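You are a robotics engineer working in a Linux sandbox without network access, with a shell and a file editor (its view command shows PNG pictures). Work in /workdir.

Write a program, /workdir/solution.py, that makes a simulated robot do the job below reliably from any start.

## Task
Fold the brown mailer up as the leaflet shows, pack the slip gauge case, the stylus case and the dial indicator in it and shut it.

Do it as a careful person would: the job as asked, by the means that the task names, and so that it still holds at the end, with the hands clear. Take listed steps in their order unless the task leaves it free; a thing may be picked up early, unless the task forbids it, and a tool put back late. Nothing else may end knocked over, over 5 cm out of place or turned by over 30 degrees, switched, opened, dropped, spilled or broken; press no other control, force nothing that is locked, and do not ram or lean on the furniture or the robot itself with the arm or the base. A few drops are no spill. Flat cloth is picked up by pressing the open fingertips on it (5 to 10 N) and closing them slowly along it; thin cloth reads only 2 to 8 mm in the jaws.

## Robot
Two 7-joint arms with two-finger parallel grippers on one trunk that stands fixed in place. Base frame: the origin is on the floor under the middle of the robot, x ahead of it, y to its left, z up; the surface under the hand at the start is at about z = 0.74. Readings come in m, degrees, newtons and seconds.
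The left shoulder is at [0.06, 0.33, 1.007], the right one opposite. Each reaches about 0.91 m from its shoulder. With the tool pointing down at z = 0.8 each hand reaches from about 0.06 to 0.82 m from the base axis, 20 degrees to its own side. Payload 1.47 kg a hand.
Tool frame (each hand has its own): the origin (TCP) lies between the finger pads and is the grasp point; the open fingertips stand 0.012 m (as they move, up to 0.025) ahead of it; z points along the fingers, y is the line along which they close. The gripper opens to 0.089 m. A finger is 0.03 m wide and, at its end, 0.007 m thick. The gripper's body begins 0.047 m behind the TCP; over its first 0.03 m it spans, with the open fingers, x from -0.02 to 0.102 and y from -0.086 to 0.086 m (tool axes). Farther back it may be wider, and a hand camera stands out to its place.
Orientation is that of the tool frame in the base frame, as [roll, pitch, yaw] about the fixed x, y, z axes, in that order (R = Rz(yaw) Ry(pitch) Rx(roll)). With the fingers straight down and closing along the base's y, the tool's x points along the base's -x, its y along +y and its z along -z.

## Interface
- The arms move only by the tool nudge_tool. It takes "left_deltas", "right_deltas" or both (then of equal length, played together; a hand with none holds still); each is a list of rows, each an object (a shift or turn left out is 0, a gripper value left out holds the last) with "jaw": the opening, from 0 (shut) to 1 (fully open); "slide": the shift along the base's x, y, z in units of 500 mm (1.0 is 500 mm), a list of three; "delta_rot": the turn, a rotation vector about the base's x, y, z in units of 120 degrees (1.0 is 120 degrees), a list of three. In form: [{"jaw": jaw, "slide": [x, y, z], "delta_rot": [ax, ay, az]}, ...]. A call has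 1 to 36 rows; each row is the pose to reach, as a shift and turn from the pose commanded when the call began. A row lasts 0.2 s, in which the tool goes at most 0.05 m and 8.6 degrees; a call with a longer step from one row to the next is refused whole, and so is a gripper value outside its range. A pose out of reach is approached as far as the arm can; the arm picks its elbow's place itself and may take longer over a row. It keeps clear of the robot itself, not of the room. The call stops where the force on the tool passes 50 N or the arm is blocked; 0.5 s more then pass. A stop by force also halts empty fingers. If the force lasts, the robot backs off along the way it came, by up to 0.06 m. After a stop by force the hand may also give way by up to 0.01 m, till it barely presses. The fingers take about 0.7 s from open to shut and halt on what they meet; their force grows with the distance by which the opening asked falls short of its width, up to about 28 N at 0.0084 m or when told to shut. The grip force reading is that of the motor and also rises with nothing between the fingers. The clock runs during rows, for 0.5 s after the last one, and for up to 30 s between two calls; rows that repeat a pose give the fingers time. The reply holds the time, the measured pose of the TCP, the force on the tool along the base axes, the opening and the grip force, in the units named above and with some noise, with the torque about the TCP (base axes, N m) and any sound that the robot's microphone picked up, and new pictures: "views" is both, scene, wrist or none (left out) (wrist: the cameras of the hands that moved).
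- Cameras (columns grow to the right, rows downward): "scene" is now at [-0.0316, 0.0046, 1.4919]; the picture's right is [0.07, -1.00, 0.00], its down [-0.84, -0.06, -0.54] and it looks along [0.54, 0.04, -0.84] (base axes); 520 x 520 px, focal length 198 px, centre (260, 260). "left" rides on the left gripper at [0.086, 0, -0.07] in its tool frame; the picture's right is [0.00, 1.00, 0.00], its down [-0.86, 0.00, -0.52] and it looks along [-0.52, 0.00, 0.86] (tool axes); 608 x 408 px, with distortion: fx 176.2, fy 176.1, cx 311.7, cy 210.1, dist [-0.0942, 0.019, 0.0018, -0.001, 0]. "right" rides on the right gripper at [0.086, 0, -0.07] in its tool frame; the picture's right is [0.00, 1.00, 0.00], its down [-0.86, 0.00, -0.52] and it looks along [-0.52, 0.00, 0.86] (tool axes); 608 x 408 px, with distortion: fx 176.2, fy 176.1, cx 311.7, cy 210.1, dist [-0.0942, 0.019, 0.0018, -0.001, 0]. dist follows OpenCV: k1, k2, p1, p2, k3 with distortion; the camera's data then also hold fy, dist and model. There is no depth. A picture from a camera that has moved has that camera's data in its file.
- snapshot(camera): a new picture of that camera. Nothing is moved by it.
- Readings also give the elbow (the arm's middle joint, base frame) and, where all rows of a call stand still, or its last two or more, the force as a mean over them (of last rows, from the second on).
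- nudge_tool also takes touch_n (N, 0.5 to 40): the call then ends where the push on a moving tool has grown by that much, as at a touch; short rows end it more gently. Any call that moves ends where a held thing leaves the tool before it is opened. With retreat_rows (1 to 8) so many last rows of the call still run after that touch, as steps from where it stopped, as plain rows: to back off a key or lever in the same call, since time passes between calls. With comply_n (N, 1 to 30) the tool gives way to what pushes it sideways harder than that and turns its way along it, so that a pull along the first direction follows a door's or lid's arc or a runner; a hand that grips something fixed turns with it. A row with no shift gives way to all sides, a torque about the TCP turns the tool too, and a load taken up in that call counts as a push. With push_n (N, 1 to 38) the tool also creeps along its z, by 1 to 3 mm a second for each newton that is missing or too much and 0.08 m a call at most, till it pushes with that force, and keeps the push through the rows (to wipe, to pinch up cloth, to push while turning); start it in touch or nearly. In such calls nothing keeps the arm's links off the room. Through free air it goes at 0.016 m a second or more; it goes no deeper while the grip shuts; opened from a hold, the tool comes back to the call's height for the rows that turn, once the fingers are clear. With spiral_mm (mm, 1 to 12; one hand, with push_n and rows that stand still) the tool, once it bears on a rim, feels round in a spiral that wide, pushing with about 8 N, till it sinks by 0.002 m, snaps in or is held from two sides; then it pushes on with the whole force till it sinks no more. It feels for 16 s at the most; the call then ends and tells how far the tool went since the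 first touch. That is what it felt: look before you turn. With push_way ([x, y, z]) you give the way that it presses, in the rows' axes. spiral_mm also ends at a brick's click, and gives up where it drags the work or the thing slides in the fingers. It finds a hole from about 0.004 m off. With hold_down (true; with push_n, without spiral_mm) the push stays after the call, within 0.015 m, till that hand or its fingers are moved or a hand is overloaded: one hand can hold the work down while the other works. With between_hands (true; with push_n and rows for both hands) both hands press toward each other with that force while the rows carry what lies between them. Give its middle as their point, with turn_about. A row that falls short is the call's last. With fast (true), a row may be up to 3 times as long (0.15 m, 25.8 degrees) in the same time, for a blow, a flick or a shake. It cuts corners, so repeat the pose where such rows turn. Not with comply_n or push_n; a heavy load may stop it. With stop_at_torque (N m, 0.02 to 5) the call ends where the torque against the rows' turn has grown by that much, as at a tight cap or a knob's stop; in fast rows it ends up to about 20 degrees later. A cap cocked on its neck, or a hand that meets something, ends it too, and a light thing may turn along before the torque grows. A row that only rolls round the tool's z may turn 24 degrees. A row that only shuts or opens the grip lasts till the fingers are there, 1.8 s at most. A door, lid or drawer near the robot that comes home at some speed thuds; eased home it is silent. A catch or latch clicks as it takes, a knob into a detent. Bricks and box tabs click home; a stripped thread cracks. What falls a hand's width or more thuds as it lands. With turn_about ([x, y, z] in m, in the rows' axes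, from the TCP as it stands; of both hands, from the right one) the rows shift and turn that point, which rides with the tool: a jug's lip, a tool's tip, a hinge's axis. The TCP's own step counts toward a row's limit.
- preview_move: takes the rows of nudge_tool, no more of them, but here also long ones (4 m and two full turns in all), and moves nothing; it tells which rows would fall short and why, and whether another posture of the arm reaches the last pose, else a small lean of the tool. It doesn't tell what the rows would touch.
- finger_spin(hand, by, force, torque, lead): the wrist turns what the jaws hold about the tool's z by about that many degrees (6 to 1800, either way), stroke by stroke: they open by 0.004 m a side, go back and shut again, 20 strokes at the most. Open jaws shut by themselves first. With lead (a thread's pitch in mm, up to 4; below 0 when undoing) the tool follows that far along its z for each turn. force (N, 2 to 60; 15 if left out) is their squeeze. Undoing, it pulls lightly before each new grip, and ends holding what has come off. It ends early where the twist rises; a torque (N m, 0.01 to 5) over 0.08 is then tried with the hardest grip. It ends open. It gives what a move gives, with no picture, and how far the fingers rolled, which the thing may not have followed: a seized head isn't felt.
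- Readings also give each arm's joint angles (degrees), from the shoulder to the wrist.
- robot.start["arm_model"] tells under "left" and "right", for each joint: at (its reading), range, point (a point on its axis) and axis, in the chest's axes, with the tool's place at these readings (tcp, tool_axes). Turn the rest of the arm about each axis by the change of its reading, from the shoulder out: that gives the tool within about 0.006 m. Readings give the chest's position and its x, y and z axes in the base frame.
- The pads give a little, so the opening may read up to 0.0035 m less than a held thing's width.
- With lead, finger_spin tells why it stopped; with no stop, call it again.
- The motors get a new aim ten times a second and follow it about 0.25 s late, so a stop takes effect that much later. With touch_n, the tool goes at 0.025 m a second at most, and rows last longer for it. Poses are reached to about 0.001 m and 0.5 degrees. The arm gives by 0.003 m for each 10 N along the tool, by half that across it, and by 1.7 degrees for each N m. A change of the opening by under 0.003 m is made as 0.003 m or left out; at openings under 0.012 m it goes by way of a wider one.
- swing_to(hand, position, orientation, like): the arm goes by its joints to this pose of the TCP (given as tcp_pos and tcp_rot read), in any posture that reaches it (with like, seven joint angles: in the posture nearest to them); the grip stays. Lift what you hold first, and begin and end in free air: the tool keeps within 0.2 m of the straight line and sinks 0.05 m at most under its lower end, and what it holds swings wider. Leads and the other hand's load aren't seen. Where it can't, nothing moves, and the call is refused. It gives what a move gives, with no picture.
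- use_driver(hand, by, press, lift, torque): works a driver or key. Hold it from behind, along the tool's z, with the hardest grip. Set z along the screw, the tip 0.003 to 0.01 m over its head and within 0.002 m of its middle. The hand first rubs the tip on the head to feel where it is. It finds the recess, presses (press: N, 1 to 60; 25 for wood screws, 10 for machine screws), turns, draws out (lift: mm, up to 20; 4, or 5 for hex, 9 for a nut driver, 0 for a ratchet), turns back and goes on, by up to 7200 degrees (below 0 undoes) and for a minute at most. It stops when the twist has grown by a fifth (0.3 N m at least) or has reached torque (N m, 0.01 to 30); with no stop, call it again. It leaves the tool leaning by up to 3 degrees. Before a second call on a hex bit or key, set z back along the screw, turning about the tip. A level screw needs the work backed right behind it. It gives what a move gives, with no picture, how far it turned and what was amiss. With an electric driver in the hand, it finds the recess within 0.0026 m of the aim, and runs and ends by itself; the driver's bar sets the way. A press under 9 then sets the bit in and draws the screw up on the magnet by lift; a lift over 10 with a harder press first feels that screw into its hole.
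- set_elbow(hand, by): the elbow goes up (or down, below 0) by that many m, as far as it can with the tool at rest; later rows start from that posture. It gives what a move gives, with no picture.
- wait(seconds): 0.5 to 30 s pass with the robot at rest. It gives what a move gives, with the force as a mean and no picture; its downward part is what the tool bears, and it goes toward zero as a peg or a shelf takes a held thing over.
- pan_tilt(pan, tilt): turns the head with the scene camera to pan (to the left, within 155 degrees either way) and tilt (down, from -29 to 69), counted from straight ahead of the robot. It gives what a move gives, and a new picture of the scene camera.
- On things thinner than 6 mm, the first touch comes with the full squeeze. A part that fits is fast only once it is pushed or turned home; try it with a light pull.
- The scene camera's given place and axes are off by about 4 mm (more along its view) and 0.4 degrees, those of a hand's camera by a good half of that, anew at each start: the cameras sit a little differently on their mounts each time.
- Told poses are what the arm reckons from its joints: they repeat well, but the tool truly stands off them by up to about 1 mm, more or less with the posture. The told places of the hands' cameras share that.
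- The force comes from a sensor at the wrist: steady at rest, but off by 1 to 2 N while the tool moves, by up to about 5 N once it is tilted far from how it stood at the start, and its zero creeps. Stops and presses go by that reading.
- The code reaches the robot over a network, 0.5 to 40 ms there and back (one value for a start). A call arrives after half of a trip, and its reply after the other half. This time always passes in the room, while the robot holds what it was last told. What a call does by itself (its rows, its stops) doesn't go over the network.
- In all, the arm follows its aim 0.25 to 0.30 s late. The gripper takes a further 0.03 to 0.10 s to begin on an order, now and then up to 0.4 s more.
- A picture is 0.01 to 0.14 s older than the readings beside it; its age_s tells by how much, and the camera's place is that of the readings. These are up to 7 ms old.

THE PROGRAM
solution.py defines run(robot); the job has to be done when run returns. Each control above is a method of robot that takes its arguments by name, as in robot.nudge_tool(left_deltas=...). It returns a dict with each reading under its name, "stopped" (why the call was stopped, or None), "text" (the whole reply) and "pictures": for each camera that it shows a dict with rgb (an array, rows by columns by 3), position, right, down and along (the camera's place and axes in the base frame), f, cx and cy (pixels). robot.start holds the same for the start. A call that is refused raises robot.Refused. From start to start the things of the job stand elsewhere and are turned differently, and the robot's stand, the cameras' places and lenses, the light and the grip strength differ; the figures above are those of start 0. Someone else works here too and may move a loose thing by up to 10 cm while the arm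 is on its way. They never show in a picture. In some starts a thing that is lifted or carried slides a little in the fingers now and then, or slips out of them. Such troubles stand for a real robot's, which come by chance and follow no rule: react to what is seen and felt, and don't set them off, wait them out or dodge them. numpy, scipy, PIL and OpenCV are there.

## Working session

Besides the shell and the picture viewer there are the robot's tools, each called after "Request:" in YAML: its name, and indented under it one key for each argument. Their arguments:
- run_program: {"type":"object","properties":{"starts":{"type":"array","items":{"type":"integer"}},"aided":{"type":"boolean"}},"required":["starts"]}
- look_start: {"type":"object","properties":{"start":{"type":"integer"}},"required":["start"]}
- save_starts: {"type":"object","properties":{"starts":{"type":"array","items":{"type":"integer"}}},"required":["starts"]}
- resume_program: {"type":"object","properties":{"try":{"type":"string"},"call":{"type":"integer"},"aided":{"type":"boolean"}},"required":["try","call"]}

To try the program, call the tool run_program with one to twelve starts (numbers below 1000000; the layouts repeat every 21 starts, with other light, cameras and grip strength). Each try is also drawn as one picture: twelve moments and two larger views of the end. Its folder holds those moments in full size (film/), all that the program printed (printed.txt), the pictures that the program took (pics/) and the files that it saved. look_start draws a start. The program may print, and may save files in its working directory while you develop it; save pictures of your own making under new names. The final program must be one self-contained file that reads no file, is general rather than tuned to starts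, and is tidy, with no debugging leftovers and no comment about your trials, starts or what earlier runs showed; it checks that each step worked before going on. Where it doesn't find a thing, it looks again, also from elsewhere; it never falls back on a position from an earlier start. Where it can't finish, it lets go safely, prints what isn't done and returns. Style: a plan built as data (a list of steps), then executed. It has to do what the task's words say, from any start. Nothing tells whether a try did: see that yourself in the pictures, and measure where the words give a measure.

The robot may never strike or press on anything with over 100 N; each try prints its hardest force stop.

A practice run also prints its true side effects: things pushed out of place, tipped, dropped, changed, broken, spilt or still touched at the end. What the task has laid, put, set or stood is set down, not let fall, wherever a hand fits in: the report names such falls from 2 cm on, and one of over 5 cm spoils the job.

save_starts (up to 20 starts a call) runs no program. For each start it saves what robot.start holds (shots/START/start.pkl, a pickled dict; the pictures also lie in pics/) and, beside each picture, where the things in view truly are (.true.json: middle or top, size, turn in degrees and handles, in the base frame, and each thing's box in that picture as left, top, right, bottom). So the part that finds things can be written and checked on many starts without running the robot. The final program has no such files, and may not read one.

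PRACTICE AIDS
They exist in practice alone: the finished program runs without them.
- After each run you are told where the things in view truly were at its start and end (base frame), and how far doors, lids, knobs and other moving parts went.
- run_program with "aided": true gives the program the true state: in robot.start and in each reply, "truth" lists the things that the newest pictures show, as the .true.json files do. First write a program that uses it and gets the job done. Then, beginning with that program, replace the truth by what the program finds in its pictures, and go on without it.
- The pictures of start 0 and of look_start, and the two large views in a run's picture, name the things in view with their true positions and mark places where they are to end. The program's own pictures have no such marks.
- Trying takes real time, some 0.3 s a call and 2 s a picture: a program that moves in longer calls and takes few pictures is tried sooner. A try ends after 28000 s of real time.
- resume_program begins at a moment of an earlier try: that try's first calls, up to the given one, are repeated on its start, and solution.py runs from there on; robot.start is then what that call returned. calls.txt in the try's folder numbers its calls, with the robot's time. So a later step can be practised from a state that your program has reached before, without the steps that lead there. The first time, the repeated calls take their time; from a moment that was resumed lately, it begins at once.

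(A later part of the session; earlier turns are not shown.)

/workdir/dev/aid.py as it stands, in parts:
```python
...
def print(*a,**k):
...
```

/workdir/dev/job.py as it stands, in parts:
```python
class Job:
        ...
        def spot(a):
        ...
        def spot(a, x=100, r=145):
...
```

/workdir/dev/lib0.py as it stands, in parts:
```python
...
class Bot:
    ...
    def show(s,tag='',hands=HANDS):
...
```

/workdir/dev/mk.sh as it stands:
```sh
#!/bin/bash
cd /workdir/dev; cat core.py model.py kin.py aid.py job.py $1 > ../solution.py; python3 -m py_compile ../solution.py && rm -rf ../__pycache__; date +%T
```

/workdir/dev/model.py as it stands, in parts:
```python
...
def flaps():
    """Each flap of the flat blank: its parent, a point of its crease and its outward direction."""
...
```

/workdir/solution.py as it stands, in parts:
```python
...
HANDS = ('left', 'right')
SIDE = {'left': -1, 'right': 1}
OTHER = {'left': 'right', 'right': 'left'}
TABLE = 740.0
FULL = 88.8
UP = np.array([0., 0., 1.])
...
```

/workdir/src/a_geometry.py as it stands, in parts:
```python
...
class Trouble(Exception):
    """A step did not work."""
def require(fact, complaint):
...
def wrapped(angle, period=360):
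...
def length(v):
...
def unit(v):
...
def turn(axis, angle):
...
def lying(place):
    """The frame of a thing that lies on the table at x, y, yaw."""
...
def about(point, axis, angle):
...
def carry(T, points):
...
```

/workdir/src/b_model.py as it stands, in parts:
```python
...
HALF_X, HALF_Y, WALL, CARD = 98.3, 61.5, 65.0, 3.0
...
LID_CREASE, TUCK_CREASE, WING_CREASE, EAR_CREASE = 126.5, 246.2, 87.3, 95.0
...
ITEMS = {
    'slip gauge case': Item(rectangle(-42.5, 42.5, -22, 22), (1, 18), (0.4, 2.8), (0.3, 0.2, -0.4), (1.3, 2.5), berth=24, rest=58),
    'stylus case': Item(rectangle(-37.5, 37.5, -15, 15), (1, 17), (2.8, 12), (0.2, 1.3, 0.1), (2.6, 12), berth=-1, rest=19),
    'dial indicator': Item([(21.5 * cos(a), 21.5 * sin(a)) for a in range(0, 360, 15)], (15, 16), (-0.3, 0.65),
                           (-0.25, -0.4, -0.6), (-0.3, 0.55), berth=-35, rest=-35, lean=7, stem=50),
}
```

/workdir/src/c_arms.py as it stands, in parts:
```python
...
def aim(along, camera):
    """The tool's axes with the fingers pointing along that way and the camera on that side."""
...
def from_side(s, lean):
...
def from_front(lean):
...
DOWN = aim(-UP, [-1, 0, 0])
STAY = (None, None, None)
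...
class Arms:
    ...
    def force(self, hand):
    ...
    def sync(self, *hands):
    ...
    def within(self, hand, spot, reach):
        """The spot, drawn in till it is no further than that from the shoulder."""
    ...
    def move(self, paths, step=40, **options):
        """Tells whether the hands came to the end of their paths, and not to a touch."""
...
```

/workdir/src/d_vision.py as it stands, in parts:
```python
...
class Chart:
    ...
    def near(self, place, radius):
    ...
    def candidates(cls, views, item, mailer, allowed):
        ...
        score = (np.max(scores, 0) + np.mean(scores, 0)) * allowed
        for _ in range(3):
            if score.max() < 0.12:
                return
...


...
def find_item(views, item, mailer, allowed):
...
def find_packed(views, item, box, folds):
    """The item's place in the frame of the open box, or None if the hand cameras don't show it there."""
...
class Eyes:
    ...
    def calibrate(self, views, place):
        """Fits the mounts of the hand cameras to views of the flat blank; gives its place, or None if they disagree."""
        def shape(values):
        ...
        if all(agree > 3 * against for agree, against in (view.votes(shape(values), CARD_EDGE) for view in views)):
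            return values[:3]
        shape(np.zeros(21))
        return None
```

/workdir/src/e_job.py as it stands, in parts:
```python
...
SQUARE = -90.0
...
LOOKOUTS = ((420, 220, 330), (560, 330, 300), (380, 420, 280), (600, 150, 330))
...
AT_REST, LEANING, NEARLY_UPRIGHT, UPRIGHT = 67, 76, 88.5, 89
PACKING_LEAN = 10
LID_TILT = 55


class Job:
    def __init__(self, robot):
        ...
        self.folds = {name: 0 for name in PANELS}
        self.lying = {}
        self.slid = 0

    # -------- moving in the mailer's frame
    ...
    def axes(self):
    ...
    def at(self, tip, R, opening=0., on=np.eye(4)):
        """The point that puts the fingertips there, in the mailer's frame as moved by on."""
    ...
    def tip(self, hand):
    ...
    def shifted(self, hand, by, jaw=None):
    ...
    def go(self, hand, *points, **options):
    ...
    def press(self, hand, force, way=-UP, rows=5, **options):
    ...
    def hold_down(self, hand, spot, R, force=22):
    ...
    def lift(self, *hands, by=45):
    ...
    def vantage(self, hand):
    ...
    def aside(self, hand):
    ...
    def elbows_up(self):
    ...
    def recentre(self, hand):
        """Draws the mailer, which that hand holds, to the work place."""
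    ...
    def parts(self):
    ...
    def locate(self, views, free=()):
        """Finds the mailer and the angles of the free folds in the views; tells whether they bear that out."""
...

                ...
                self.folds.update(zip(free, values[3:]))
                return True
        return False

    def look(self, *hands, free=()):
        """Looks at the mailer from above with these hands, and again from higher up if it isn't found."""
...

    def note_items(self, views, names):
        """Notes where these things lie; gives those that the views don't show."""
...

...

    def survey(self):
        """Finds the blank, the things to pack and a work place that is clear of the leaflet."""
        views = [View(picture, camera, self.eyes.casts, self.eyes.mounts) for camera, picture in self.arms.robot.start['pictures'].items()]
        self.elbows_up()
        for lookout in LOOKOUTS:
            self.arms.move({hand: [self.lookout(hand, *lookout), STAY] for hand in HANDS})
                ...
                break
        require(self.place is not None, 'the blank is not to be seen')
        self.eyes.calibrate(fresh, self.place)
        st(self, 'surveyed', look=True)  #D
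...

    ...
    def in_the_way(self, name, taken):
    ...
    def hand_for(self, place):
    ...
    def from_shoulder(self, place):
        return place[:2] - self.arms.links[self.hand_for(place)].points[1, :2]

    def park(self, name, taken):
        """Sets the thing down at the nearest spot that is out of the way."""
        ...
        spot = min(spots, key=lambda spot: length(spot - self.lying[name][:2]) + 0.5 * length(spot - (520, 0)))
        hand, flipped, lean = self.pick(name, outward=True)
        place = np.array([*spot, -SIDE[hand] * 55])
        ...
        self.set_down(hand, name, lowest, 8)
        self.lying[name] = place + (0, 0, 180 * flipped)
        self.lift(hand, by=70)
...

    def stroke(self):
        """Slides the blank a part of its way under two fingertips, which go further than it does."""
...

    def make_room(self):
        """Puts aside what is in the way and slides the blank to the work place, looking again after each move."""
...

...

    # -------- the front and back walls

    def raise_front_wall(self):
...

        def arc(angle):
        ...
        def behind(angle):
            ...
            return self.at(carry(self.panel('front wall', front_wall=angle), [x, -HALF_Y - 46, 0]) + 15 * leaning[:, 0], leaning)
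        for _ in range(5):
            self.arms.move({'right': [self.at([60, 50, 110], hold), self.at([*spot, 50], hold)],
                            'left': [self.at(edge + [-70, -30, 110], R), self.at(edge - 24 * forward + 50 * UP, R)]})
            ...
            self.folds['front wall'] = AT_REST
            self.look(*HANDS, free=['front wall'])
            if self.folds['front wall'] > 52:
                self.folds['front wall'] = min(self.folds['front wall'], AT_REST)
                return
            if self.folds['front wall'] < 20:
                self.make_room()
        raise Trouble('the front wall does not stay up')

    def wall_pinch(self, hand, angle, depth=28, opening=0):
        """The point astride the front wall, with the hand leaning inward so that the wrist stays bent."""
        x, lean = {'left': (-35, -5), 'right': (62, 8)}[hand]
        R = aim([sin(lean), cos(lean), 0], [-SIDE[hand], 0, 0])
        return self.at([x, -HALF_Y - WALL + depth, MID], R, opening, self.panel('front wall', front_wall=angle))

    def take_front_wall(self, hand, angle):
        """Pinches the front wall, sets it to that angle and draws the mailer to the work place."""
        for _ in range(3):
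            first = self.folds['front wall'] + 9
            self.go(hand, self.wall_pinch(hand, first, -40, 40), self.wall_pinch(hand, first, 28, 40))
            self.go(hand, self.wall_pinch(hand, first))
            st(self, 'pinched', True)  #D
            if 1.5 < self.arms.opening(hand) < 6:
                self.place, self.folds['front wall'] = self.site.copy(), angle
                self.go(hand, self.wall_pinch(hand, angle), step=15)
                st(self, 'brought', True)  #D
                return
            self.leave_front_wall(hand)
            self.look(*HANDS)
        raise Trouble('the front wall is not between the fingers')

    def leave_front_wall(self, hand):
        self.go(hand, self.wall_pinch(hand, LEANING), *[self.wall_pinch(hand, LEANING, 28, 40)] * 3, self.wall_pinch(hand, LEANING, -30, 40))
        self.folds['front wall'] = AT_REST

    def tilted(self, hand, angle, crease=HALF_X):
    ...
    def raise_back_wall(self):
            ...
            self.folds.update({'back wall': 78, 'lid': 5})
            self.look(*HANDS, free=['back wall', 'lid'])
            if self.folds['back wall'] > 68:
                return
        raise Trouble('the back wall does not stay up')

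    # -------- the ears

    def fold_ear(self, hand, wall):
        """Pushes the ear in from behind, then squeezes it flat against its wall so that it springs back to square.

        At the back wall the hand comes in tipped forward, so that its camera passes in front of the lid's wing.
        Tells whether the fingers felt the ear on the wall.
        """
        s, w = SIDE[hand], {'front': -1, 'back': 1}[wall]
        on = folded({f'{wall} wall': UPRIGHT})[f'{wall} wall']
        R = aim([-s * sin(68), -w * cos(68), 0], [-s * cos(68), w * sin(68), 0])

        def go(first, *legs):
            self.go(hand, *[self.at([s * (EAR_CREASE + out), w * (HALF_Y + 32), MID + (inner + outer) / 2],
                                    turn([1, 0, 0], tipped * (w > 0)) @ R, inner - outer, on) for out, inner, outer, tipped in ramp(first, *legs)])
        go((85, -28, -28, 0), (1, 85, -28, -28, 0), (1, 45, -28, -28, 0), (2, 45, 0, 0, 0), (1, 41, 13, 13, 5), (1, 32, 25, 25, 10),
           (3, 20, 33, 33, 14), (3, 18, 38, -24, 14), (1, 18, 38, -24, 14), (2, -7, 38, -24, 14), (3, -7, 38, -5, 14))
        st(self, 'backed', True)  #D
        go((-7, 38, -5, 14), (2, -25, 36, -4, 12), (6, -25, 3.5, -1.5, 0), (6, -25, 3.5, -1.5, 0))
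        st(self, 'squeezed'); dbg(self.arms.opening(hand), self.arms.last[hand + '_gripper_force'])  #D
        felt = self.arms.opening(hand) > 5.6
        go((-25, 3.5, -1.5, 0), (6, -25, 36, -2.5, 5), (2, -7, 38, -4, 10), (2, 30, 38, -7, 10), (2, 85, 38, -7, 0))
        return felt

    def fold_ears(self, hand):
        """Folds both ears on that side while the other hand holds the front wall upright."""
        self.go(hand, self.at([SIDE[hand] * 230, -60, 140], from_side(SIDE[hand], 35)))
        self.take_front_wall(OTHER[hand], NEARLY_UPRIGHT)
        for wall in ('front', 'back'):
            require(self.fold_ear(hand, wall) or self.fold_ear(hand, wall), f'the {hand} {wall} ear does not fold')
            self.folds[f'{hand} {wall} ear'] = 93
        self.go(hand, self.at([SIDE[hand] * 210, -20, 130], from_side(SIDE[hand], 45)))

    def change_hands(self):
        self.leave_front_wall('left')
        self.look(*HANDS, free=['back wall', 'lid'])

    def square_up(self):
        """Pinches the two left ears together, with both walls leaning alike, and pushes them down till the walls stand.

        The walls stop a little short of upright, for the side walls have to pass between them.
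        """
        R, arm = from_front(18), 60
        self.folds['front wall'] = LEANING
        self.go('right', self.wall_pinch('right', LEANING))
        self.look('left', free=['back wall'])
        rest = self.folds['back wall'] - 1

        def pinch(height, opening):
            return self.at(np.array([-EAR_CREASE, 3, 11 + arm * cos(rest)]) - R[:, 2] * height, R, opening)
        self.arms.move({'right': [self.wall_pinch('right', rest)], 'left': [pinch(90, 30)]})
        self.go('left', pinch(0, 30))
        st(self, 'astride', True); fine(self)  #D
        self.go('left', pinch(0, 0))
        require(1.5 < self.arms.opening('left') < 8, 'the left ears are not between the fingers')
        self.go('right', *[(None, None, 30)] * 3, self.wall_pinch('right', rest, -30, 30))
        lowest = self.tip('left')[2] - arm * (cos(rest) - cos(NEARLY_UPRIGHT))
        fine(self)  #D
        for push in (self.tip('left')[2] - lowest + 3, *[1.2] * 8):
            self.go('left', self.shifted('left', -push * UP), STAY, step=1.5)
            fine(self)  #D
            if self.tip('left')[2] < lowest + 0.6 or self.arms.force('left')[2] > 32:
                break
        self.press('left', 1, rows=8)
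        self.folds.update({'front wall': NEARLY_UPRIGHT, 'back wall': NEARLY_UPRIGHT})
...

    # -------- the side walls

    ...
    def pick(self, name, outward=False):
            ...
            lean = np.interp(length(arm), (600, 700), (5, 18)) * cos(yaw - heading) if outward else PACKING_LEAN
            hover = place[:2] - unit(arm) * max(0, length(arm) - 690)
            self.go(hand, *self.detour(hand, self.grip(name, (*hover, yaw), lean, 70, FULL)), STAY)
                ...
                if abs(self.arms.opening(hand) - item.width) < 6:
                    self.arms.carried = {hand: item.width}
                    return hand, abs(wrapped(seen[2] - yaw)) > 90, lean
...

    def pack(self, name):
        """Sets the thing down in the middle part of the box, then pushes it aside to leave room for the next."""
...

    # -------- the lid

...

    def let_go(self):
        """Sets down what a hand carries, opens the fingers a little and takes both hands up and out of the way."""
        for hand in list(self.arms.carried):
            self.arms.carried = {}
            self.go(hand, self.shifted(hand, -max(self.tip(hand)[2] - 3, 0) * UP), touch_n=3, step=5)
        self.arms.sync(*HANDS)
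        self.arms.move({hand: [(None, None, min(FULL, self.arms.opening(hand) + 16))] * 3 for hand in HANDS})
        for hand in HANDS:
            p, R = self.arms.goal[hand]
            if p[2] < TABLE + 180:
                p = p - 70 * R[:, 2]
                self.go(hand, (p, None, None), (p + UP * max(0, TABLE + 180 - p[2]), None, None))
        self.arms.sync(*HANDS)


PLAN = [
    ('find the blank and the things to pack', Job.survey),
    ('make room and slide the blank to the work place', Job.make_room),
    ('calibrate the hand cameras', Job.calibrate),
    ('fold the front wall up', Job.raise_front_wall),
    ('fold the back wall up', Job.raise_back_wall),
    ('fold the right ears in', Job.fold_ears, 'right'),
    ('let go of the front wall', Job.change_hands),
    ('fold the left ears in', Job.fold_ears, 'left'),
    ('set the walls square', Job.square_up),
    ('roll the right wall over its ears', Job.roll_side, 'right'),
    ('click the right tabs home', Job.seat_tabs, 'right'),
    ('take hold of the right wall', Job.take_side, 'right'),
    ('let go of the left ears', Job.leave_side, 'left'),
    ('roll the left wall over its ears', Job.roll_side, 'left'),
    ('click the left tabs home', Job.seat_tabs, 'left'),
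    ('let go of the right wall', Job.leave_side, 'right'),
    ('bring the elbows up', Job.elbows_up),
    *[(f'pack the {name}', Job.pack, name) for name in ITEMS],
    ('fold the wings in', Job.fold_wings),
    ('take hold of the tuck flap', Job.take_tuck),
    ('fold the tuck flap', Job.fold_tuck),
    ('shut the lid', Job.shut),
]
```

```bash
cd /workdir/src; python3 - <<'E'
def edit(path,pairs):
    s=open(path).read()
    for a,b in pairs:
        assert s.count(a)==1,(path,a,s.count(a))
        s=s.replace(a,b)
    open(path,'w').write(s)
def cut(path,a,b,new):
    s=open(path).read(); i=s.index(a); j=s.index(b,i) if b else len(s)
    open(path,'w').write(s[:i]+new+s[j:])
J='e_job.py'
edit(J,[("PACKING_LEAN = 10\n","PACKING_LEAN = 10\nCLEAR_OF_FLAPS = np.array([-86, -54]), np.array([86, 62])\n")])
cut(J,"    def note_items(","    def survey(",'''    def note_items(self, views, names, radius=160):
        """Notes where these things lie, within that radius of where they were; gives those that the views don't show."""
        found = {name: find_item(views, ITEMS[name], self.parts(), self.chart.near(self.lying[name], radius) if name in self.lying else 1)
                 for name in names}
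        self.lying.update({name: place for name, place in found.items() if place is not None})
        dbg('  items', {n[:4]: None if p is None else p.round() for n, p in found.items()})  #D
        return [name for name, place in found.items() if place is None]

    def lookout(self, hand, x, y, height):
        return np.array([x, -SIDE[hand] * y, TABLE + height]), turn(UP, -15 * SIDE[hand]) @ DOWN, FULL

    def seek(self, name):
        for lookout, radius in zip(LOOKOUTS, (160, 160, 400, 1000)):
            for hand in HANDS:
                self.go(hand, *self.detour(hand, self.lookout(hand, *lookout)), STAY)
            if not self.note_items(self.eyes.views('scene', *HANDS), [name], radius):
                return
        raise Trouble(f'the {name} is not to be seen')

''')
edit(J,[('''        require(self.place is not None, 'the blank is not to be seen')
''','''        else:
            raise Trouble('the blank is not to be seen')
'''),
("        self.elbows_up()\n        for lookout in LOOKOUTS:","        self.lying = {}\n        self.elbows_up()\n        for lookout in LOOKOUTS:"),
("self.arms.links[self.hand_for(place)].points[1, :2]","self.arms.links[self.hand_for(place)].shoulder"),
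("hand, flipped, lean = self.pick(name, outward=True)","hand, _, lean = self.pick(name, outward=True)"),
("self.lying[name] = place + (0, 0, 180 * flipped)","self.lying[name] = place"),
])
cut(J,"    def make_room(","    # -------- the front and back",'''    def at_work_place(self):
        return length(self.place[:2] - self.site[:2]) < 20 and abs(wrapped(self.place[2] - SQUARE)) < 6

    def make_room(self):
        """Puts aside what is in the way and slides the blank to the work place, looking again before each move."""
        for _ in range(16):
            self.arms.move({hand: [*self.round_to(hand, self.lookout(hand, 470, 230, 240)), STAY] for hand in HANDS})
            views = self.eyes.views(*HANDS)
            require(self.locate(views) or self.locate(self.eyes.views('scene', *HANDS)), 'the blank is not to be seen')
            st(self, 'seen', look=True)  #D
            self.note_items(views, ITEMS)
            taken = self.taken()
            blocking = [name for name in ITEMS if self.in_the_way(name, taken)]
            if blocking:
                self.park(max(blocking, key=lambda name: abs(self.lying[name][1])), taken)
            elif self.at_work_place():
                return
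            else:
                self.stroke()
        raise Trouble('the blank does not come to the work place')

    def calibrate(self):
        """Learns how the hand cameras sit, from views of the blank with each hand turned two ways."""
        self.elbows_up()
        views = self.look(*HANDS)
        for hand in HANDS:
            s, other = SIDE[hand], OTHER[hand]
            self.arms.move({hand: [self.at([s * 10, 30, 170], aim(-UP, [-s, 0.3, 0]), FULL), STAY, STAY], other: [self.aside(other)]})
            views += self.eyes.views(hand)
            self.go(hand, self.vantage(hand))
        require(self.eyes.calibrate(views, self.place), 'the views of the blank do not agree')
        dbg('mounts', [self.eyes.mounts[hand].round(1).tolist() for hand in HANDS])  #D

''')
edit('d_vision.py',[("gives its place, or None if they disagree.","tells whether they agree."),
("            return values[:3]\n        shape(np.zeros(21))\n        return None","            return True\n        shape(np.zeros(21))\n        return False")])

cut(J,"        for _ in range(5):\n            self.arms.move({'right': [self.at([60, 50, 110]","    def wall_pinch(",'''        self.look(*HANDS, free=['front wall'])
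        flat = self.folds['front wall'] < 20
        if flat and not self.at_work_place():
            self.make_room()
            self.look(*HANDS)
        self.arms.move({'right': [self.at([60, 50, 110], hold), self.at([*spot, 50], hold)],
                        'left': [self.at(edge + [-70, -30, 110], R), self.at(edge - 24 * forward + 50 * UP, R)]})
        st(self, 'ready', True)  #D
        self.hold_down('right', spot, hold)
        if flat:
            self.go('left', self.at(edge - 20 * forward + 3 * UP, R), self.at(edge - 19 * forward + UP, R), self.at(edge - 18 * forward, R))
            self.go('left', self.at(edge - 8 * forward, R), touch_n=2, step=1.4)
            self.press('left', 13, forward)
            st(self, 'push')  #D
            for first, last in ((0, 12), (12, 27), (27, 45), (45, 66)):
                self.go('left', *[self.shifted('left', arc(angle) - arc(first)) for angle in np.linspace(first, last, 5)[1:]],
                        push_n=13, push_way=(self.axes @ -unit(arc((first + last) / 2 - 5))).tolist())
            st(self, 'arc')  #D
            self.go('left', self.shifted('left', [0, -20, -4]), self.shifted('left', [0, -42, -6]), STAY, step=12)
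            self.arms.sync('left')
            self.place[:2] += (self.axes @ (self.tip('right') - [*spot, 0]))[:2]
        self.go('left', self.at(edge - 18 * forward + 14 * UP, R), *[behind(angle) for angle in np.linspace(35, 137, 11)])
        st(self, 'over')  #D
        self.go('left', *[behind(angle) for angle in (120, 100, 80, 60)], self.at([x, -125, 95], R), step=25)
        self.lift('right', by=70)
        self.folds['front wall'] = AT_REST
        self.look(*HANDS, free=['front wall'])
        require(self.folds['front wall'] > 52, 'the front wall does not stay up')
        self.folds['front wall'] = min(self.folds['front wall'], AT_REST)

''')
cut(J,'''        for _ in range(3):
            first = self.folds['front wall'] + 9''',"    def leave_front_wall(",'''        first = self.folds['front wall'] + 9
        self.go(hand, self.wall_pinch(hand, first, -40, 40), self.wall_pinch(hand, first, 28, 40))
        self.go(hand, self.wall_pinch(hand, first))
        st(self, 'pinched', True)  #D
        require(1.5 < self.arms.opening(hand) < 6, 'the front wall is not between the fingers')
        self.place = self.site.copy()
        self.go(hand, self.wall_pinch(hand, angle), step=15)
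        st(self, 'brought', True)  #D

''')
edit(J,[("self.wall_pinch(hand, LEANING, -30, 40))\n        self.folds['front wall'] = AT_REST\n","self.wall_pinch(hand, LEANING, -30, 40))\n")])
cut(J,"        for _ in range(3):\n            if self.folds['back wall'] < 25:","    # -------- the ears",'''        self.look(*HANDS, free=['back wall', 'lid'])
        if self.folds['back wall'] < 25:
            self.go('right', self.at([220, 60, 150], from_side(1, 30)))
            self.take_front_wall('left', LEANING)
            self.go('right', self.at([200, 205, 80], low), self.at([170, 205, 18], low))
            st(self, 'beside', True)  #D
            self.go('left', self.tilted('left', 9, HALF_X + WALL))
            self.go('right', self.at([100, 205, 18], low))
            st(self, 'under')  #D
            self.leave_front_wall('left')
            self.go('left', self.at([-30, -10, 90], from_side(-1, 10)))
            self.hold_down('left', (-30, -10), from_side(-1, 10))
            st(self, 'hold', True)  #D
            self.go('right', *[behind(angle) for angle in (15, 25, 35, 45, 55, 64, 73, 82, 90, 80, 70, 60, 50, 38)])
            st(self, 'eased')  #D
            self.lift('left', by=100)
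            self.folds['back wall'] = 39
            self.look('left', free=['back wall'])
            require(self.folds['back wall'] > 25, 'the finger does not get under the lid')
        else:
            p, R, _ = behind(self.folds['back wall'] - 20)
            self.go('right', self.at([260, 0, 170], from_side(1, 40)), (p + self.axes @ [110, 0, 0], R, 0), (p, R, 0))
        self.go('left', self.at([-187, -10, 100], from_side(-1, 42)))
        self.hold_down('left', (-187, -10), from_side(-1, 42), 28)
        st(self, 'hold', True)  #D
        self.go('right', *[behind(angle) for angle in (*range(55, 136, 10), 141, 146, 150)])
        st(self, 'bent', True)  #D
        self.arms.wait(7)
        self.go('right', *[behind(angle) for angle in np.linspace(140, 70, 10)])
        self.go('right', self.shifted('right', [110, 10, 0]), self.at([240, 0, 170], from_side(1, 45)))
        self.lift('left', by=100)
        self.folds.update({'back wall': 78, 'lid': 5})
        self.look(*HANDS, free=['back wall', 'lid'])
        require(self.folds['back wall'] > 70, 'the back wall does not stay up')

''')
cut(J,"    def fold_ears(","    # -------- the side walls",'''    def fold_ears(self, hand):
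        """Folds both ears on that side while the other hand holds the front wall upright."""
        self.look(*HANDS, free=['back wall', 'lid'])
        self.go(hand, self.at([SIDE[hand] * 230, -60, 140], from_side(SIDE[hand], 35)))
        self.take_front_wall(OTHER[hand], NEARLY_UPRIGHT)
        for wall in ('front', 'back'):
            ear = f'{hand} {wall} ear'
            require(self.folds[ear] or self.fold_ear(hand, wall), f'the {ear} does not fold')
            self.folds[ear] = 93
        self.go(hand, self.at([SIDE[hand] * 210, -20, 130], from_side(SIDE[hand], 45)))
        self.leave_front_wall(OTHER[hand])

    def square_up(self):
        """Pinches the tips of both left ears, with the walls leaning alike, and pushes them down till the walls stand.

        The walls stop a little short of upright, for the side walls have to pass between them.
        """
        R, arm = from_front(18), 60
        self.folds.update({'front wall': AT_REST, 'back wall': LEANING, 'lid': 3})
        self.look(*HANDS, free=['back wall'])
        self.take_front_wall('right', LEANING)
        self.folds['front wall'] = LEANING
        self.look('left', free=['back wall'])
        back = self.folds['back wall'] + 0.8
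        front = back + 1.5

        def pinch(height, opening):
            return self.at(np.array([-EAR_CREASE, 1, 11 + arm * cos(back)]) - R[:, 2] * height, R, opening)
        self.arms.move({'right': [self.wall_pinch('right', front)], 'left': [pinch(90, 30)]})
        self.go('left', pinch(0, 30))
        st(self, 'astride', True); fine(self)  #D
        self.go('left', pinch(0, 0))
        require(1.5 < self.arms.opening('left') < 8, 'the left ears are not between the fingers')
        self.go('right', *[(None, None, 30)] * 3, self.wall_pinch('right', front, -30, 30))
        lowest = self.tip('left')[2] - arm * (cos((front + back) / 2) - cos(89.5))
        fine(self)  #D
        for push in (self.tip('left')[2] - lowest + 3, *[1.2] * 8):
            self.go('left', self.shifted('left', -push * UP), STAY, step=1.5)
            fine(self)  #D
            if self.tip('left')[2] < lowest + 0.6 or self.arms.force('left')[2] > 28:
                break
        require(self.tip('left')[2] < lowest + 2, 'the ears do not go down')
        self.press('left', 1, rows=8)
        self.folds.update({'front wall': NEARLY_UPRIGHT, 'back wall': NEARLY_UPRIGHT})
        fine(self)  #D
        self.look('right', free=['back wall'])
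        require(self.folds['back wall'] > 84, 'the walls do not come upright')
        self.recentre('left')

''')
edit(J,[("hover = place[:2] - unit(arm) * max(0, length(arm) - 690)","hover = self.arms.within(hand, place, 690)"),
("self.arms.carried = {hand: item.width}","self.arms.carried = {hand: name}")])
cut(J,"    def pack(self, name):","    # -------- the lid",'''    def put_in(self, name):
        """Sets the thing down in the middle part of the box, then pushes it aside to leave room for the next."""
        item = ITEMS[name]
        hand, flipped, _ = self.pick(name)
        s, y = SIDE[hand], 4 + (0 if not item.stem else 5 if flipped else -9)

        def held(x, y, above, lean=0):
            p, R, _ = self.grip(name, (*carry(lying(self.place), [x, y, 0])[:2], self.place[2] - SQUARE), PACKING_LEAN, above)
            T = about(p + R[:, 2] * 20, self.axes[:, 1], lean)
            return carry(T, p), T[:3, :3] @ R, None
        self.go(hand, self.shifted(hand, 28 * UP), *self.round_to(hand, held(s * 260, -30, 28)), held(s * 180, -15, 28), held(s * 170, -10, 84),
                held(item.berth, -3, 84, item.lean), held(item.berth, y, 65, item.lean), held(item.berth, y, 26, item.lean), step=30)
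        st(self, 'inside', True)  #D
        self.set_down(hand, name, held(item.berth, y, -1, item.lean), 7)
        self.lying[name] = self.place.copy()
        if item.rest > item.berth:
            R, side = from_front(PACKING_LEAN), item.berth - item.width / 2 - 15
            self.go(hand, self.shifted(hand, 26 * UP), STAY)
            self.go(hand, self.at([side, y, 36], R))
            if self.go(hand, self.at([side, y, 26], R), self.at([side, y, 11], R), touch_n=5, step=5):
                self.go(hand, self.at([item.rest - item.width / 2 - 13, y, 11], R), step=7)
                st(self, 'shoved')  #D
                self.go(hand, self.shifted(hand, [-4, 0, 3]))
        self.go(hand, self.shifted(hand, [0, -15, 90]))

    def draw(self, spot, by):
        """Draws the thing that lies at that spot of the box along under the fingertips, while the other hand holds the box."""
        hand, R = 'right' if spot[0] > 0 else 'left', from_front(5)
        self.go(OTHER[hand], self.aside(OTHER[hand]))
        self.go(hand, self.at([*spot, 100], R), self.at([*spot, 50], R))
        self.go(hand, self.at([*spot, 12], R), touch_n=3, step=2.5)
        shifts = np.linspace(0, 1, 2 + int(length(by) / 4))[1:, None] * [*by, 0]
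        self.go(hand, *[STAY] * 2, *[self.shifted(hand, shift) for shift in shifts], push_n=5, push_way=(-UP).tolist())
        st(self, 'drawn')  #D
        self.lift(hand, by=80)

    def packed(self, name):
        return find_packed(self.look(*HANDS), ITEMS[name], self.place, self.folds)

    def pack(self, name):
        """Puts the thing in the box, unless it has come to lie there, and sees that it leaves room for the flaps."""
        item = ITEMS[name]
        if self.packed(name) is None:
            self.go(OTHER[self.hand_for(self.lying[name])], self.aside(OTHER[self.hand_for(self.lying[name])]))
            self.put_in(name)
        for _ in range(4):
            place = self.packed(name)
            dbg('  packed', name, truth_item(self, name, True))  #D
            require(place is not None, f'the {name} is not in the box')
            corners = item.parts(place)[0][:, :2]
            least, most = CLEAR_OF_FLAPS[0] - corners.min(0), CLEAR_OF_FLAPS[1] - corners.max(0)
            by = np.clip((item.rest, 3) - place[:2], least + 4, most - 4)
            if length(by) < 12 and (least < 0).all() and (most > 0).all():
                return
            self.draw(place[:2], by)
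        raise Trouble(f'the {name} does not come to its place in the box')

''')
cut(J,"    def let_go(self):",None,'''    def let_go(self):
        """Sets down what a hand carries, opens the fingers a little and takes both hands up and out of the way."""
        carried, self.arms.carried = self.arms.carried, {}
        self.arms.sync(*HANDS)
        for hand, name in carried.items():
            self.lying[name] = np.array([*self.arms.goal[hand][0][:2], 0])
            if self.arms.opening(hand) > 10:
                self.go(hand, self.shifted(hand, -max(self.tip(hand)[2] - 3, 0) * UP), touch_n=3, step=5)
        self.arms.move({hand: [(None, None, min(FULL, self.arms.opening(hand) + 16))] * 3 for hand in HANDS})
        for hand in HANDS:
            p, R = self.arms.goal[hand]
            if p[2] < TABLE + 180:
                p = p - 70 * R[:, 2]
                self.go(hand, (p, None, None), (p + UP * max(0, TABLE + 180 - p[2]), None, None))
        self.arms.sync(*HANDS)


Step = namedtuple('Step', 'words method arguments tries', defaults=((), 1))
PLAN = [
    Step('find the blank and the things to pack', Job.survey, tries=2),
    Step('make room and slide the blank to the work place', Job.make_room, tries=6),
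    Step('calibrate the hand cameras', Job.calibrate, tries=3),
    Step('fold the front wall up', Job.raise_front_wall, tries=6),
    Step('fold the back wall up', Job.raise_back_wall, tries=4),
    Step('fold the right ears in', Job.fold_ears, ['right'], tries=3),
    Step('fold the left ears in', Job.fold_ears, ['left'], tries=3),
    Step('set the walls square', Job.square_up, tries=4),
    Step('roll the right wall over its ears', Job.roll_side, ['right']),
    Step('click the right tabs home', Job.seat_tabs, ['right']),
    Step('take hold of the right wall', Job.take_side, ['right']),
    Step('let go of the left ears', Job.leave_side, ['left']),
    Step('roll the left wall over its ears', Job.roll_side, ['left']),
    Step('click the left tabs home', Job.seat_tabs, ['left']),
    Step('let go of the right wall', Job.leave_side, ['right']),
    Step('bring the elbows up', Job.elbows_up, tries=2),
    *[Step(f'pack the {name}', Job.pack, [name], tries=6) for name in ITEMS],
    Step('fold the wings in', Job.fold_wings),
    Step('take hold of the tuck flap', Job.take_tuck),
    Step('fold the tuck flap', Job.fold_tuck),
    Step('shut the lid', Job.shut),
]
''')
open('f_run.py','w').write('''

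def perform(job, step):
    """Does the step, letting go and starting afresh after a trouble; tells whether it is done."""
    for attempt in range(step.tries):
        try:
            if attempt:
                job.elbows_up()
            step.method(job, *step.arguments)
            return True
        except (Trouble, job.arms.robot.Refused) as trouble:
            failed(job)  #D
            print(f'Could not {step.words}: {trouble}.')
        try:
            job.let_go()
        except (Trouble, job.arms.robot.Refused) as trouble:
            dbg('FAILED', traceback.format_exc()[-300:])  #D
            print(f'Could not take the hands away: {trouble}.')
    return False


def run(robot):
    job = Job(robot)
    for index, step in enumerate(PLAN):
        if skip(job, index, step.words): continue  #D
        if not perform(job, step):
            print('Not done:', '; '.join(later.words for later in PLAN[index:]) + '.')
            return
    print('The mailer is folded, packed and shut.')
''')
E
cat t_mock.py
```

```text
"""kinematic stand-in with stubbed vision: python3 t_mock.py START [v]"""
import sys,pickle,json,os,numpy as np
from scipy.spatial.transform import Rotation
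os.makedirs('/tmp/mock',exist_ok=True); os.chdir('/tmp/mock')
G={}
exec(open('/workdir/solution.py').read(),G)
N=int(sys.argv[1]); V=len(sys.argv)>2
out=[]
class Mock:
    class Refused(Exception): pass
    def __init__(s,n):
        s.start=pickle.load(open(f'/workdir/shots/{n}/start.pkl','rb')); s.th={}
        for c in ('scene','left','right'):
            for x in json.load(open(f'/workdir/shots/{n}/pics/000_{c}.true.json'))['things']: s.th[x['name']]=x
        s.K={h:G['Linkage'](s.start,h) for h in('left','right')}
        s.q={h:np.array(s.start[h+'_joint angles']) for h in s.K}; s.w={h:.0888 for h in s.K}; s.t=0; s.calls=0; s.pics=0; s.step=''; s.seen=set()
    def reply(s):
        r=dict(s.start); r['t']=s.t; r['text']=''; r['stopped']=None; s.calls+=1
        for h in s.K:
            p,R=s.K[h].forward(s.q[h])[:2]
            r[h+'_tcp_pos']=(p/1000).tolist(); r[h+'_tcp_rot']=Rotation.from_matrix(R).as_euler('xyz',degrees=True).tolist()
            r[h+'_joint angles']=s.q[h].round(1).tolist(); r[h+'_gripper_width']=s.w[h] if h not in JOB[0].arms.carried else .05
        return r
    def snapshot(s,camera):
        s.pics+=1; return s.reply()
    def nudge_tool(s,left_deltas=None,right_deltas=None,**k):
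        for h,rows in(('left',left_deltas),('right',right_deltas)):
            if not rows: continue
            p0,R0=s.K[h].forward(s.q[h])[:2]; assert len(rows)<=36
            for r in rows:
                s.q[h],m=s.K[h].solve(s.q[h],p0+np.array(r['slide'])*500,Rotation.from_rotvec(np.radians(np.array(r['delta_rot'])*120)).as_matrix()@R0,20)
                if 'jaw' in r: s.w[h]=r['jaw']*.0888
                mg=np.minimum(s.q[h]-s.K[h].low,s.K[h].high-s.q[h])
                if (mg.min()<1 or m>.01) and (s.step,h,m>.01) not in s.seen: s.seen.add((s.step,h,m>.01)); out.append(f"{'MISS' if m>.01 else 'lim'}:{s.step}{h[0]}q{mg.argmin()+1}"); G['dbg']('LIMIT',h,s.q[h].round(),m)
        s.t+=.2*len(left_deltas or right_deltas)+.5
        return s.reply()
    def wait(s,seconds):
        s.t+=seconds; return s.reply()
    def swing_to(s,hand,position,orientation,like=None):
        s.q[hand]=np.array(like); s.t+=4; return s.reply()
M=Mock(N); JOB=[]
sin,cos=G['sin'],G['cos']
def tr(name):
    t=M.th[name]; T=np.array([*np.array(t['centre'][:2])*1000,t['yaw']])
    return np.array([T[0]-13*sin(T[2]),T[1]+13*cos(T[2]),T[2]-90]) if 'dial' in name else T
J=G['Job']; init=J.__init__
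def _init(j,r): init(j,r); JOB.append(j)
J.__init__=_init
def locate(j,views,free=()):
    if j.place is None: j.place=tr('brown mailer')
    return True
J.locate=locate
def note(j,views,names):
    for n in names:
        if n not in j.lying: j.lying[n]=tr(n)
    return []
J.note_items=note; J.standing_out=lambda *a:False
G['fit_item']=lambda v,i,p:p.copy()
G['Eyes'].calibrate=lambda e,v,p:p
views=G['Eyes'].views
cache={}
def vs(e,*c):
    M.pics+=len(c)
    for k in c:
        if k not in cache: cache[k]=G['View'](M.start['pictures'][k],k,e.casts,e.mounts)
    return [cache[k] for k in c]
G['Eyes'].views=vs
req=G['require']
G['require']=lambda f,c:req(f,c) if 'room' in c or 'table' in c or 'short' in c else None
op=G['Arms'].opening
def opening(a,h):
    w=op(a,h); import inspect; fn=inspect.stack()[1]
    return 3 if fn.function in('take_front_wall','<genexpr>') else fn.frame.f_locals['item'].width if fn.function=='pick' else w
G['Arms'].opening=opening
sk=G['skip']
def skip(j,i,w): M.step=str(i); j.arms.clicks=4; return sk(j,i,w)
G['skip']=skip
for nm in('park','stroke'):
    def wrap(f,nm):
        def g(j,*a):
            r=f(j,*a); out.append('S' if nm=='stroke' else f'{a[0][:4]}{j.lying[a[0]][:2].round().astype(int)}'); return r
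        return g
    setattr(J,nm,wrap(getattr(J,nm),nm))
G['run'](M)
j=JOB[0]
print(N,tr('brown mailer').round(),j.site,j.chart.front,f't{M.t:.0f} c{M.calls} p{M.pics}',*out)
if V: print(open('log.txt').read())
```

```bash
cd /workdir/src; wc -l *.py mk.sh; cat mk.sh; cat a_geometry.py b_model.py
```

```text
  112 a_geometry.py
   86 b_model.py
  181 c_arms.py
  264 d_vision.py
  806 e_job.py
   29 f_run.py
   18 t_loc.py
   87 t_mock.py
   24 t_show.py
   24 t_v1.py
   15 t_v2.py
   70 z_dev.py
    9 mk.sh
 1725 total
#!/bin/bash
# mk.sh            dev build;   mk.sh RUN INDEX [STOP]  resume build;   mk.sh final
cd /workdir/src
if [ "$1" = final ]; then cat [a-f]_*.py | grep -v '#D$' > ../solution.py
else cat [a-f]_*.py z_dev.py > ../solution.py
 if [ -n "$2" ]; then l=$(grep -h "^$2 " ../runs/$1*/states.txt | tail -1); echo "RESUME = pickle.loads(zlib.decompress(base64.b64decode('$(echo $l | cut -d' ' -f3)')))" >> ../solution.py; echo "resume $(basename ../runs/$1*) call $(echo $l | cut -d' ' -f2)"; fi
 [ -n "$3" ] && echo "STOP_AT = $3" >> ../solution.py
fi
python3 -m py_compile ../solution.py && rm -rf ../__pycache__; date +%T
"""Folds a roll-end mailer, packs three things in it and shuts it.

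Lengths are in mm and angles in degrees. The mailer's own frame has its origin on the table under the middle of
the box's floor, X to the right, Y toward the lid and Z up.
"""
import re
from collections import namedtuple

import cv2
import numpy as np
from scipy.spatial.transform import Rotation

HANDS = ('left', 'right')
SIDE = {'left': -1, 'right': 1}
OTHER = {'left': 'right', 'right': 'left'}
TABLE = 740.0
FULL = 88.8
UP = np.array([0., 0., 1.])


class Trouble(Exception):
    """A step did not work."""


def require(fact, complaint):
    if not fact:
        raise Trouble(complaint)


# ---------------------------------------------------------------- geometry

def sin(angle):
    return np.sin(np.radians(angle))


def cos(angle):
    return np.cos(np.radians(angle))


def wrapped(angle, period=360):
    return (angle + period / 2) % period - period / 2


def length(v):
    return float(np.linalg.norm(v))


def unit(v):
    return np.asarray(v, float) / length(v)


def turn(axis, angle):
    x, y, z = unit(axis)
    cross = np.array([[0, -z, y], [z, 0, -x], [-y, x, 0]])
    return np.eye(3) + sin(angle) * cross + (1 - cos(angle)) * cross @ cross


def twist(R, R0):
    """The rotation vector from R0 to R."""
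    return Rotation.from_matrix(R @ R0.T).as_rotvec(degrees=True)


def twisted(vector):
    return Rotation.from_rotvec(vector, degrees=True).as_matrix()


def rigid(R, p):
    T = np.eye(4)
    T[:3, :3], T[:3, 3] = R, p
    return T


def lying(place):
    """The frame of a thing that lies on the table at x, y, yaw."""
    return rigid(turn(UP, place[2]), [place[0], place[1], TABLE])


def about(point, axis, angle):
    R = turn(axis, angle)
    return rigid(R, np.asarray(point, float) - R @ np.asarray(point, float))


def carry(T, points):
    return np.asarray(points, float) @ T[:3, :3].T + T[:3, 3]


def at_height(points, z):
    points = np.asarray(points, float)
    return np.concatenate([points, np.full(points.shape[:-1] + (1,), z)], -1)


def lattice(*axes):
    return np.stack(np.meshgrid(*axes, indexing='ij'), -1).reshape(-1, len(axes)).astype(float)


def rectangle(x0, x1, y0, y1):
    return [(x0, y0), (x1, y0), (x1, y1), (x0, y1)]


def filling(outline, spacing):
    """Points spread over a convex outline."""
    outline = np.asarray(outline, np.float32)
    spans = [np.linspace(a + 1, b - 1, int((b - a) / spacing) + 2) for a, b in zip(outline.min(0), outline.max(0))]
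    return np.array([p for p in lattice(*spans) if cv2.pointPolygonTest(outline, tuple(p), False) >= 0])


def ramp(first, *legs):
    """The rows of values from first on through legs, each a number of rows and the values that it ends at."""
    rows = [np.array(first, float)]
    for count, *values in legs:
        rows += list(np.linspace(rows[-1], values, count + 1)[1:])
    return rows[1:]


# ---------------------------------------------------------------- the mailer and the things to pack

HALF_X, HALF_Y, WALL, CARD = 98.3, 61.5, 65.0, 3.0
MID = CARD / 2
LID_CREASE, TUCK_CREASE, WING_CREASE, EAR_CREASE = 126.5, 246.2, 87.3, 95.0


def panels():
    """Each panel of the flat blank: its parent, a point of its crease, its outward direction and its outline."""
    table = {
        'floor': (None, None, None, rectangle(-HALF_X, HALF_X, -HALF_Y, HALF_Y)),
        'front wall': ('floor', (0, -HALF_Y), (0, -1), rectangle(-EAR_CREASE, EAR_CREASE, -HALF_Y - WALL, -HALF_Y)),
        'back wall': ('floor', (0, HALF_Y), (0, 1), rectangle(-EAR_CREASE, EAR_CREASE, HALF_Y, LID_CREASE)),
        'lid': ('back wall', (0, LID_CREASE), (0, 1), rectangle(-WING_CREASE, WING_CREASE, LID_CREASE, TUCK_CREASE)),
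        'tuck': ('lid', (0, TUCK_CREASE), (0, 1), [(-82, TUCK_CREASE), (82, TUCK_CREASE), (82, 288), (77, 299), (66, 303.5),
                                                   (-66, 303.5), (-77, 299), (-82, 288)]),
    }
    ear = np.array([(EAR_CREASE, 64), (152, 64), (152, 108), (128, 121), (EAR_CREASE, 124.5)])
    wing = np.array([(WING_CREASE, 127.5), (104, 132), (119, 143), (143, 178), (143, 218), (WING_CREASE, 237)])
    for side, s in SIDE.items():
        for name, parent, crease, outline in (
                ('front ear', 'front wall', EAR_CREASE, ear * (1, -1)),
                ('back ear', 'back wall', EAR_CREASE, ear),
                ('wing', 'lid', WING_CREASE, wing),
                ('outer wall', 'floor', HALF_X, rectangle(HALF_X, 163.3, -62, 62)),
                ('wall top', f'{side} outer wall', 163.3, rectangle(163.3, 170, -60, 60)),
                ('inner wall', f'{side} wall top', 170, [(170, -59), (232, -56), (232, 56), (170, 59)])):
            table[f'{side} {name}'] = (parent, (s * crease, 0), (s, 0), np.array(outline) * (s, 1))
    return table


PANELS = panels()


def folded(folds):
    """For each panel, what takes it from its place in the flat blank to its place at these fold angles."""
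    moved = {}
    for name, (parent, point, outward, _) in PANELS.items():
        moved[name] = moved[parent] if parent else np.eye(4)
        if folds.get(name):
            moved[name] = moved[name] @ about([*point, MID], [outward[1], -outward[0], 0], folds[name])
    return moved


def prism(outline, foot, top):
    return np.vstack([at_height(outline, foot), at_height(outline, top)])


SLABS = {name: prism(panel[3], 0, CARD) for name, panel in PANELS.items()}
SPECKS = {name: at_height(filling(panel[3], 30), CARD) for name, panel in PANELS.items()}


def mailer_parts(place, folds, points=SLABS):
    """The corners, or other points, of each panel in the base frame."""
    frame = lying(place)
    return [carry(frame @ T, points[name]) for name, T in folded(folds).items()]


class Item:
    """A thing to pack.

    Its outline lies about the place of the grip, with its length along x, and shows between two heights. On the
    table its tones lie in a range and fall through three levels at its edge; against card a part of them, its
    tints, stands out. It is set down in the box at the X of its berth, with the hand leaning by lean, and pushed
    on to the X of its rest.
    """

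    def __init__(self, outline, heights, tones, edge, tints, berth, rest, lean=0, stem=0):
        self.outline, self.heights, self.tones, self.edge, self.tints = np.array(outline), heights, tones, edge, tints
        self.berth, self.rest, self.lean, self.stem, self.top = berth, rest, lean, stem, heights[1]
        self.width = np.ptp(self.outline[:, 1])
        self.radius = np.linalg.norm(self.outline, axis=1).max()

    def parts(self, place):
        return [carry(lying(place), prism(self.outline, *self.heights))]


CARD_EDGE = (0.5, 0, -0.55)
ITEMS = {
    'slip gauge case': Item(rectangle(-42.5, 42.5, -22, 22), (1, 18), (0.4, 2.8), (0.3, 0.2, -0.4), (1.3, 2.5), berth=24, rest=58),
    'stylus case': Item(rectangle(-37.5, 37.5, -15, 15), (1, 17), (2.8, 12), (0.2, 1.3, 0.1), (2.6, 12), berth=-1, rest=19),
    'dial indicator': Item([(21.5 * cos(a), 21.5 * sin(a)) for a in range(0, 360, 15)], (15, 16), (-0.3, 0.65),
                           (-0.25, -0.4, -0.6), (-0.3, 0.55), berth=-35, rest=-35, lean=7, stem=50),
}
```

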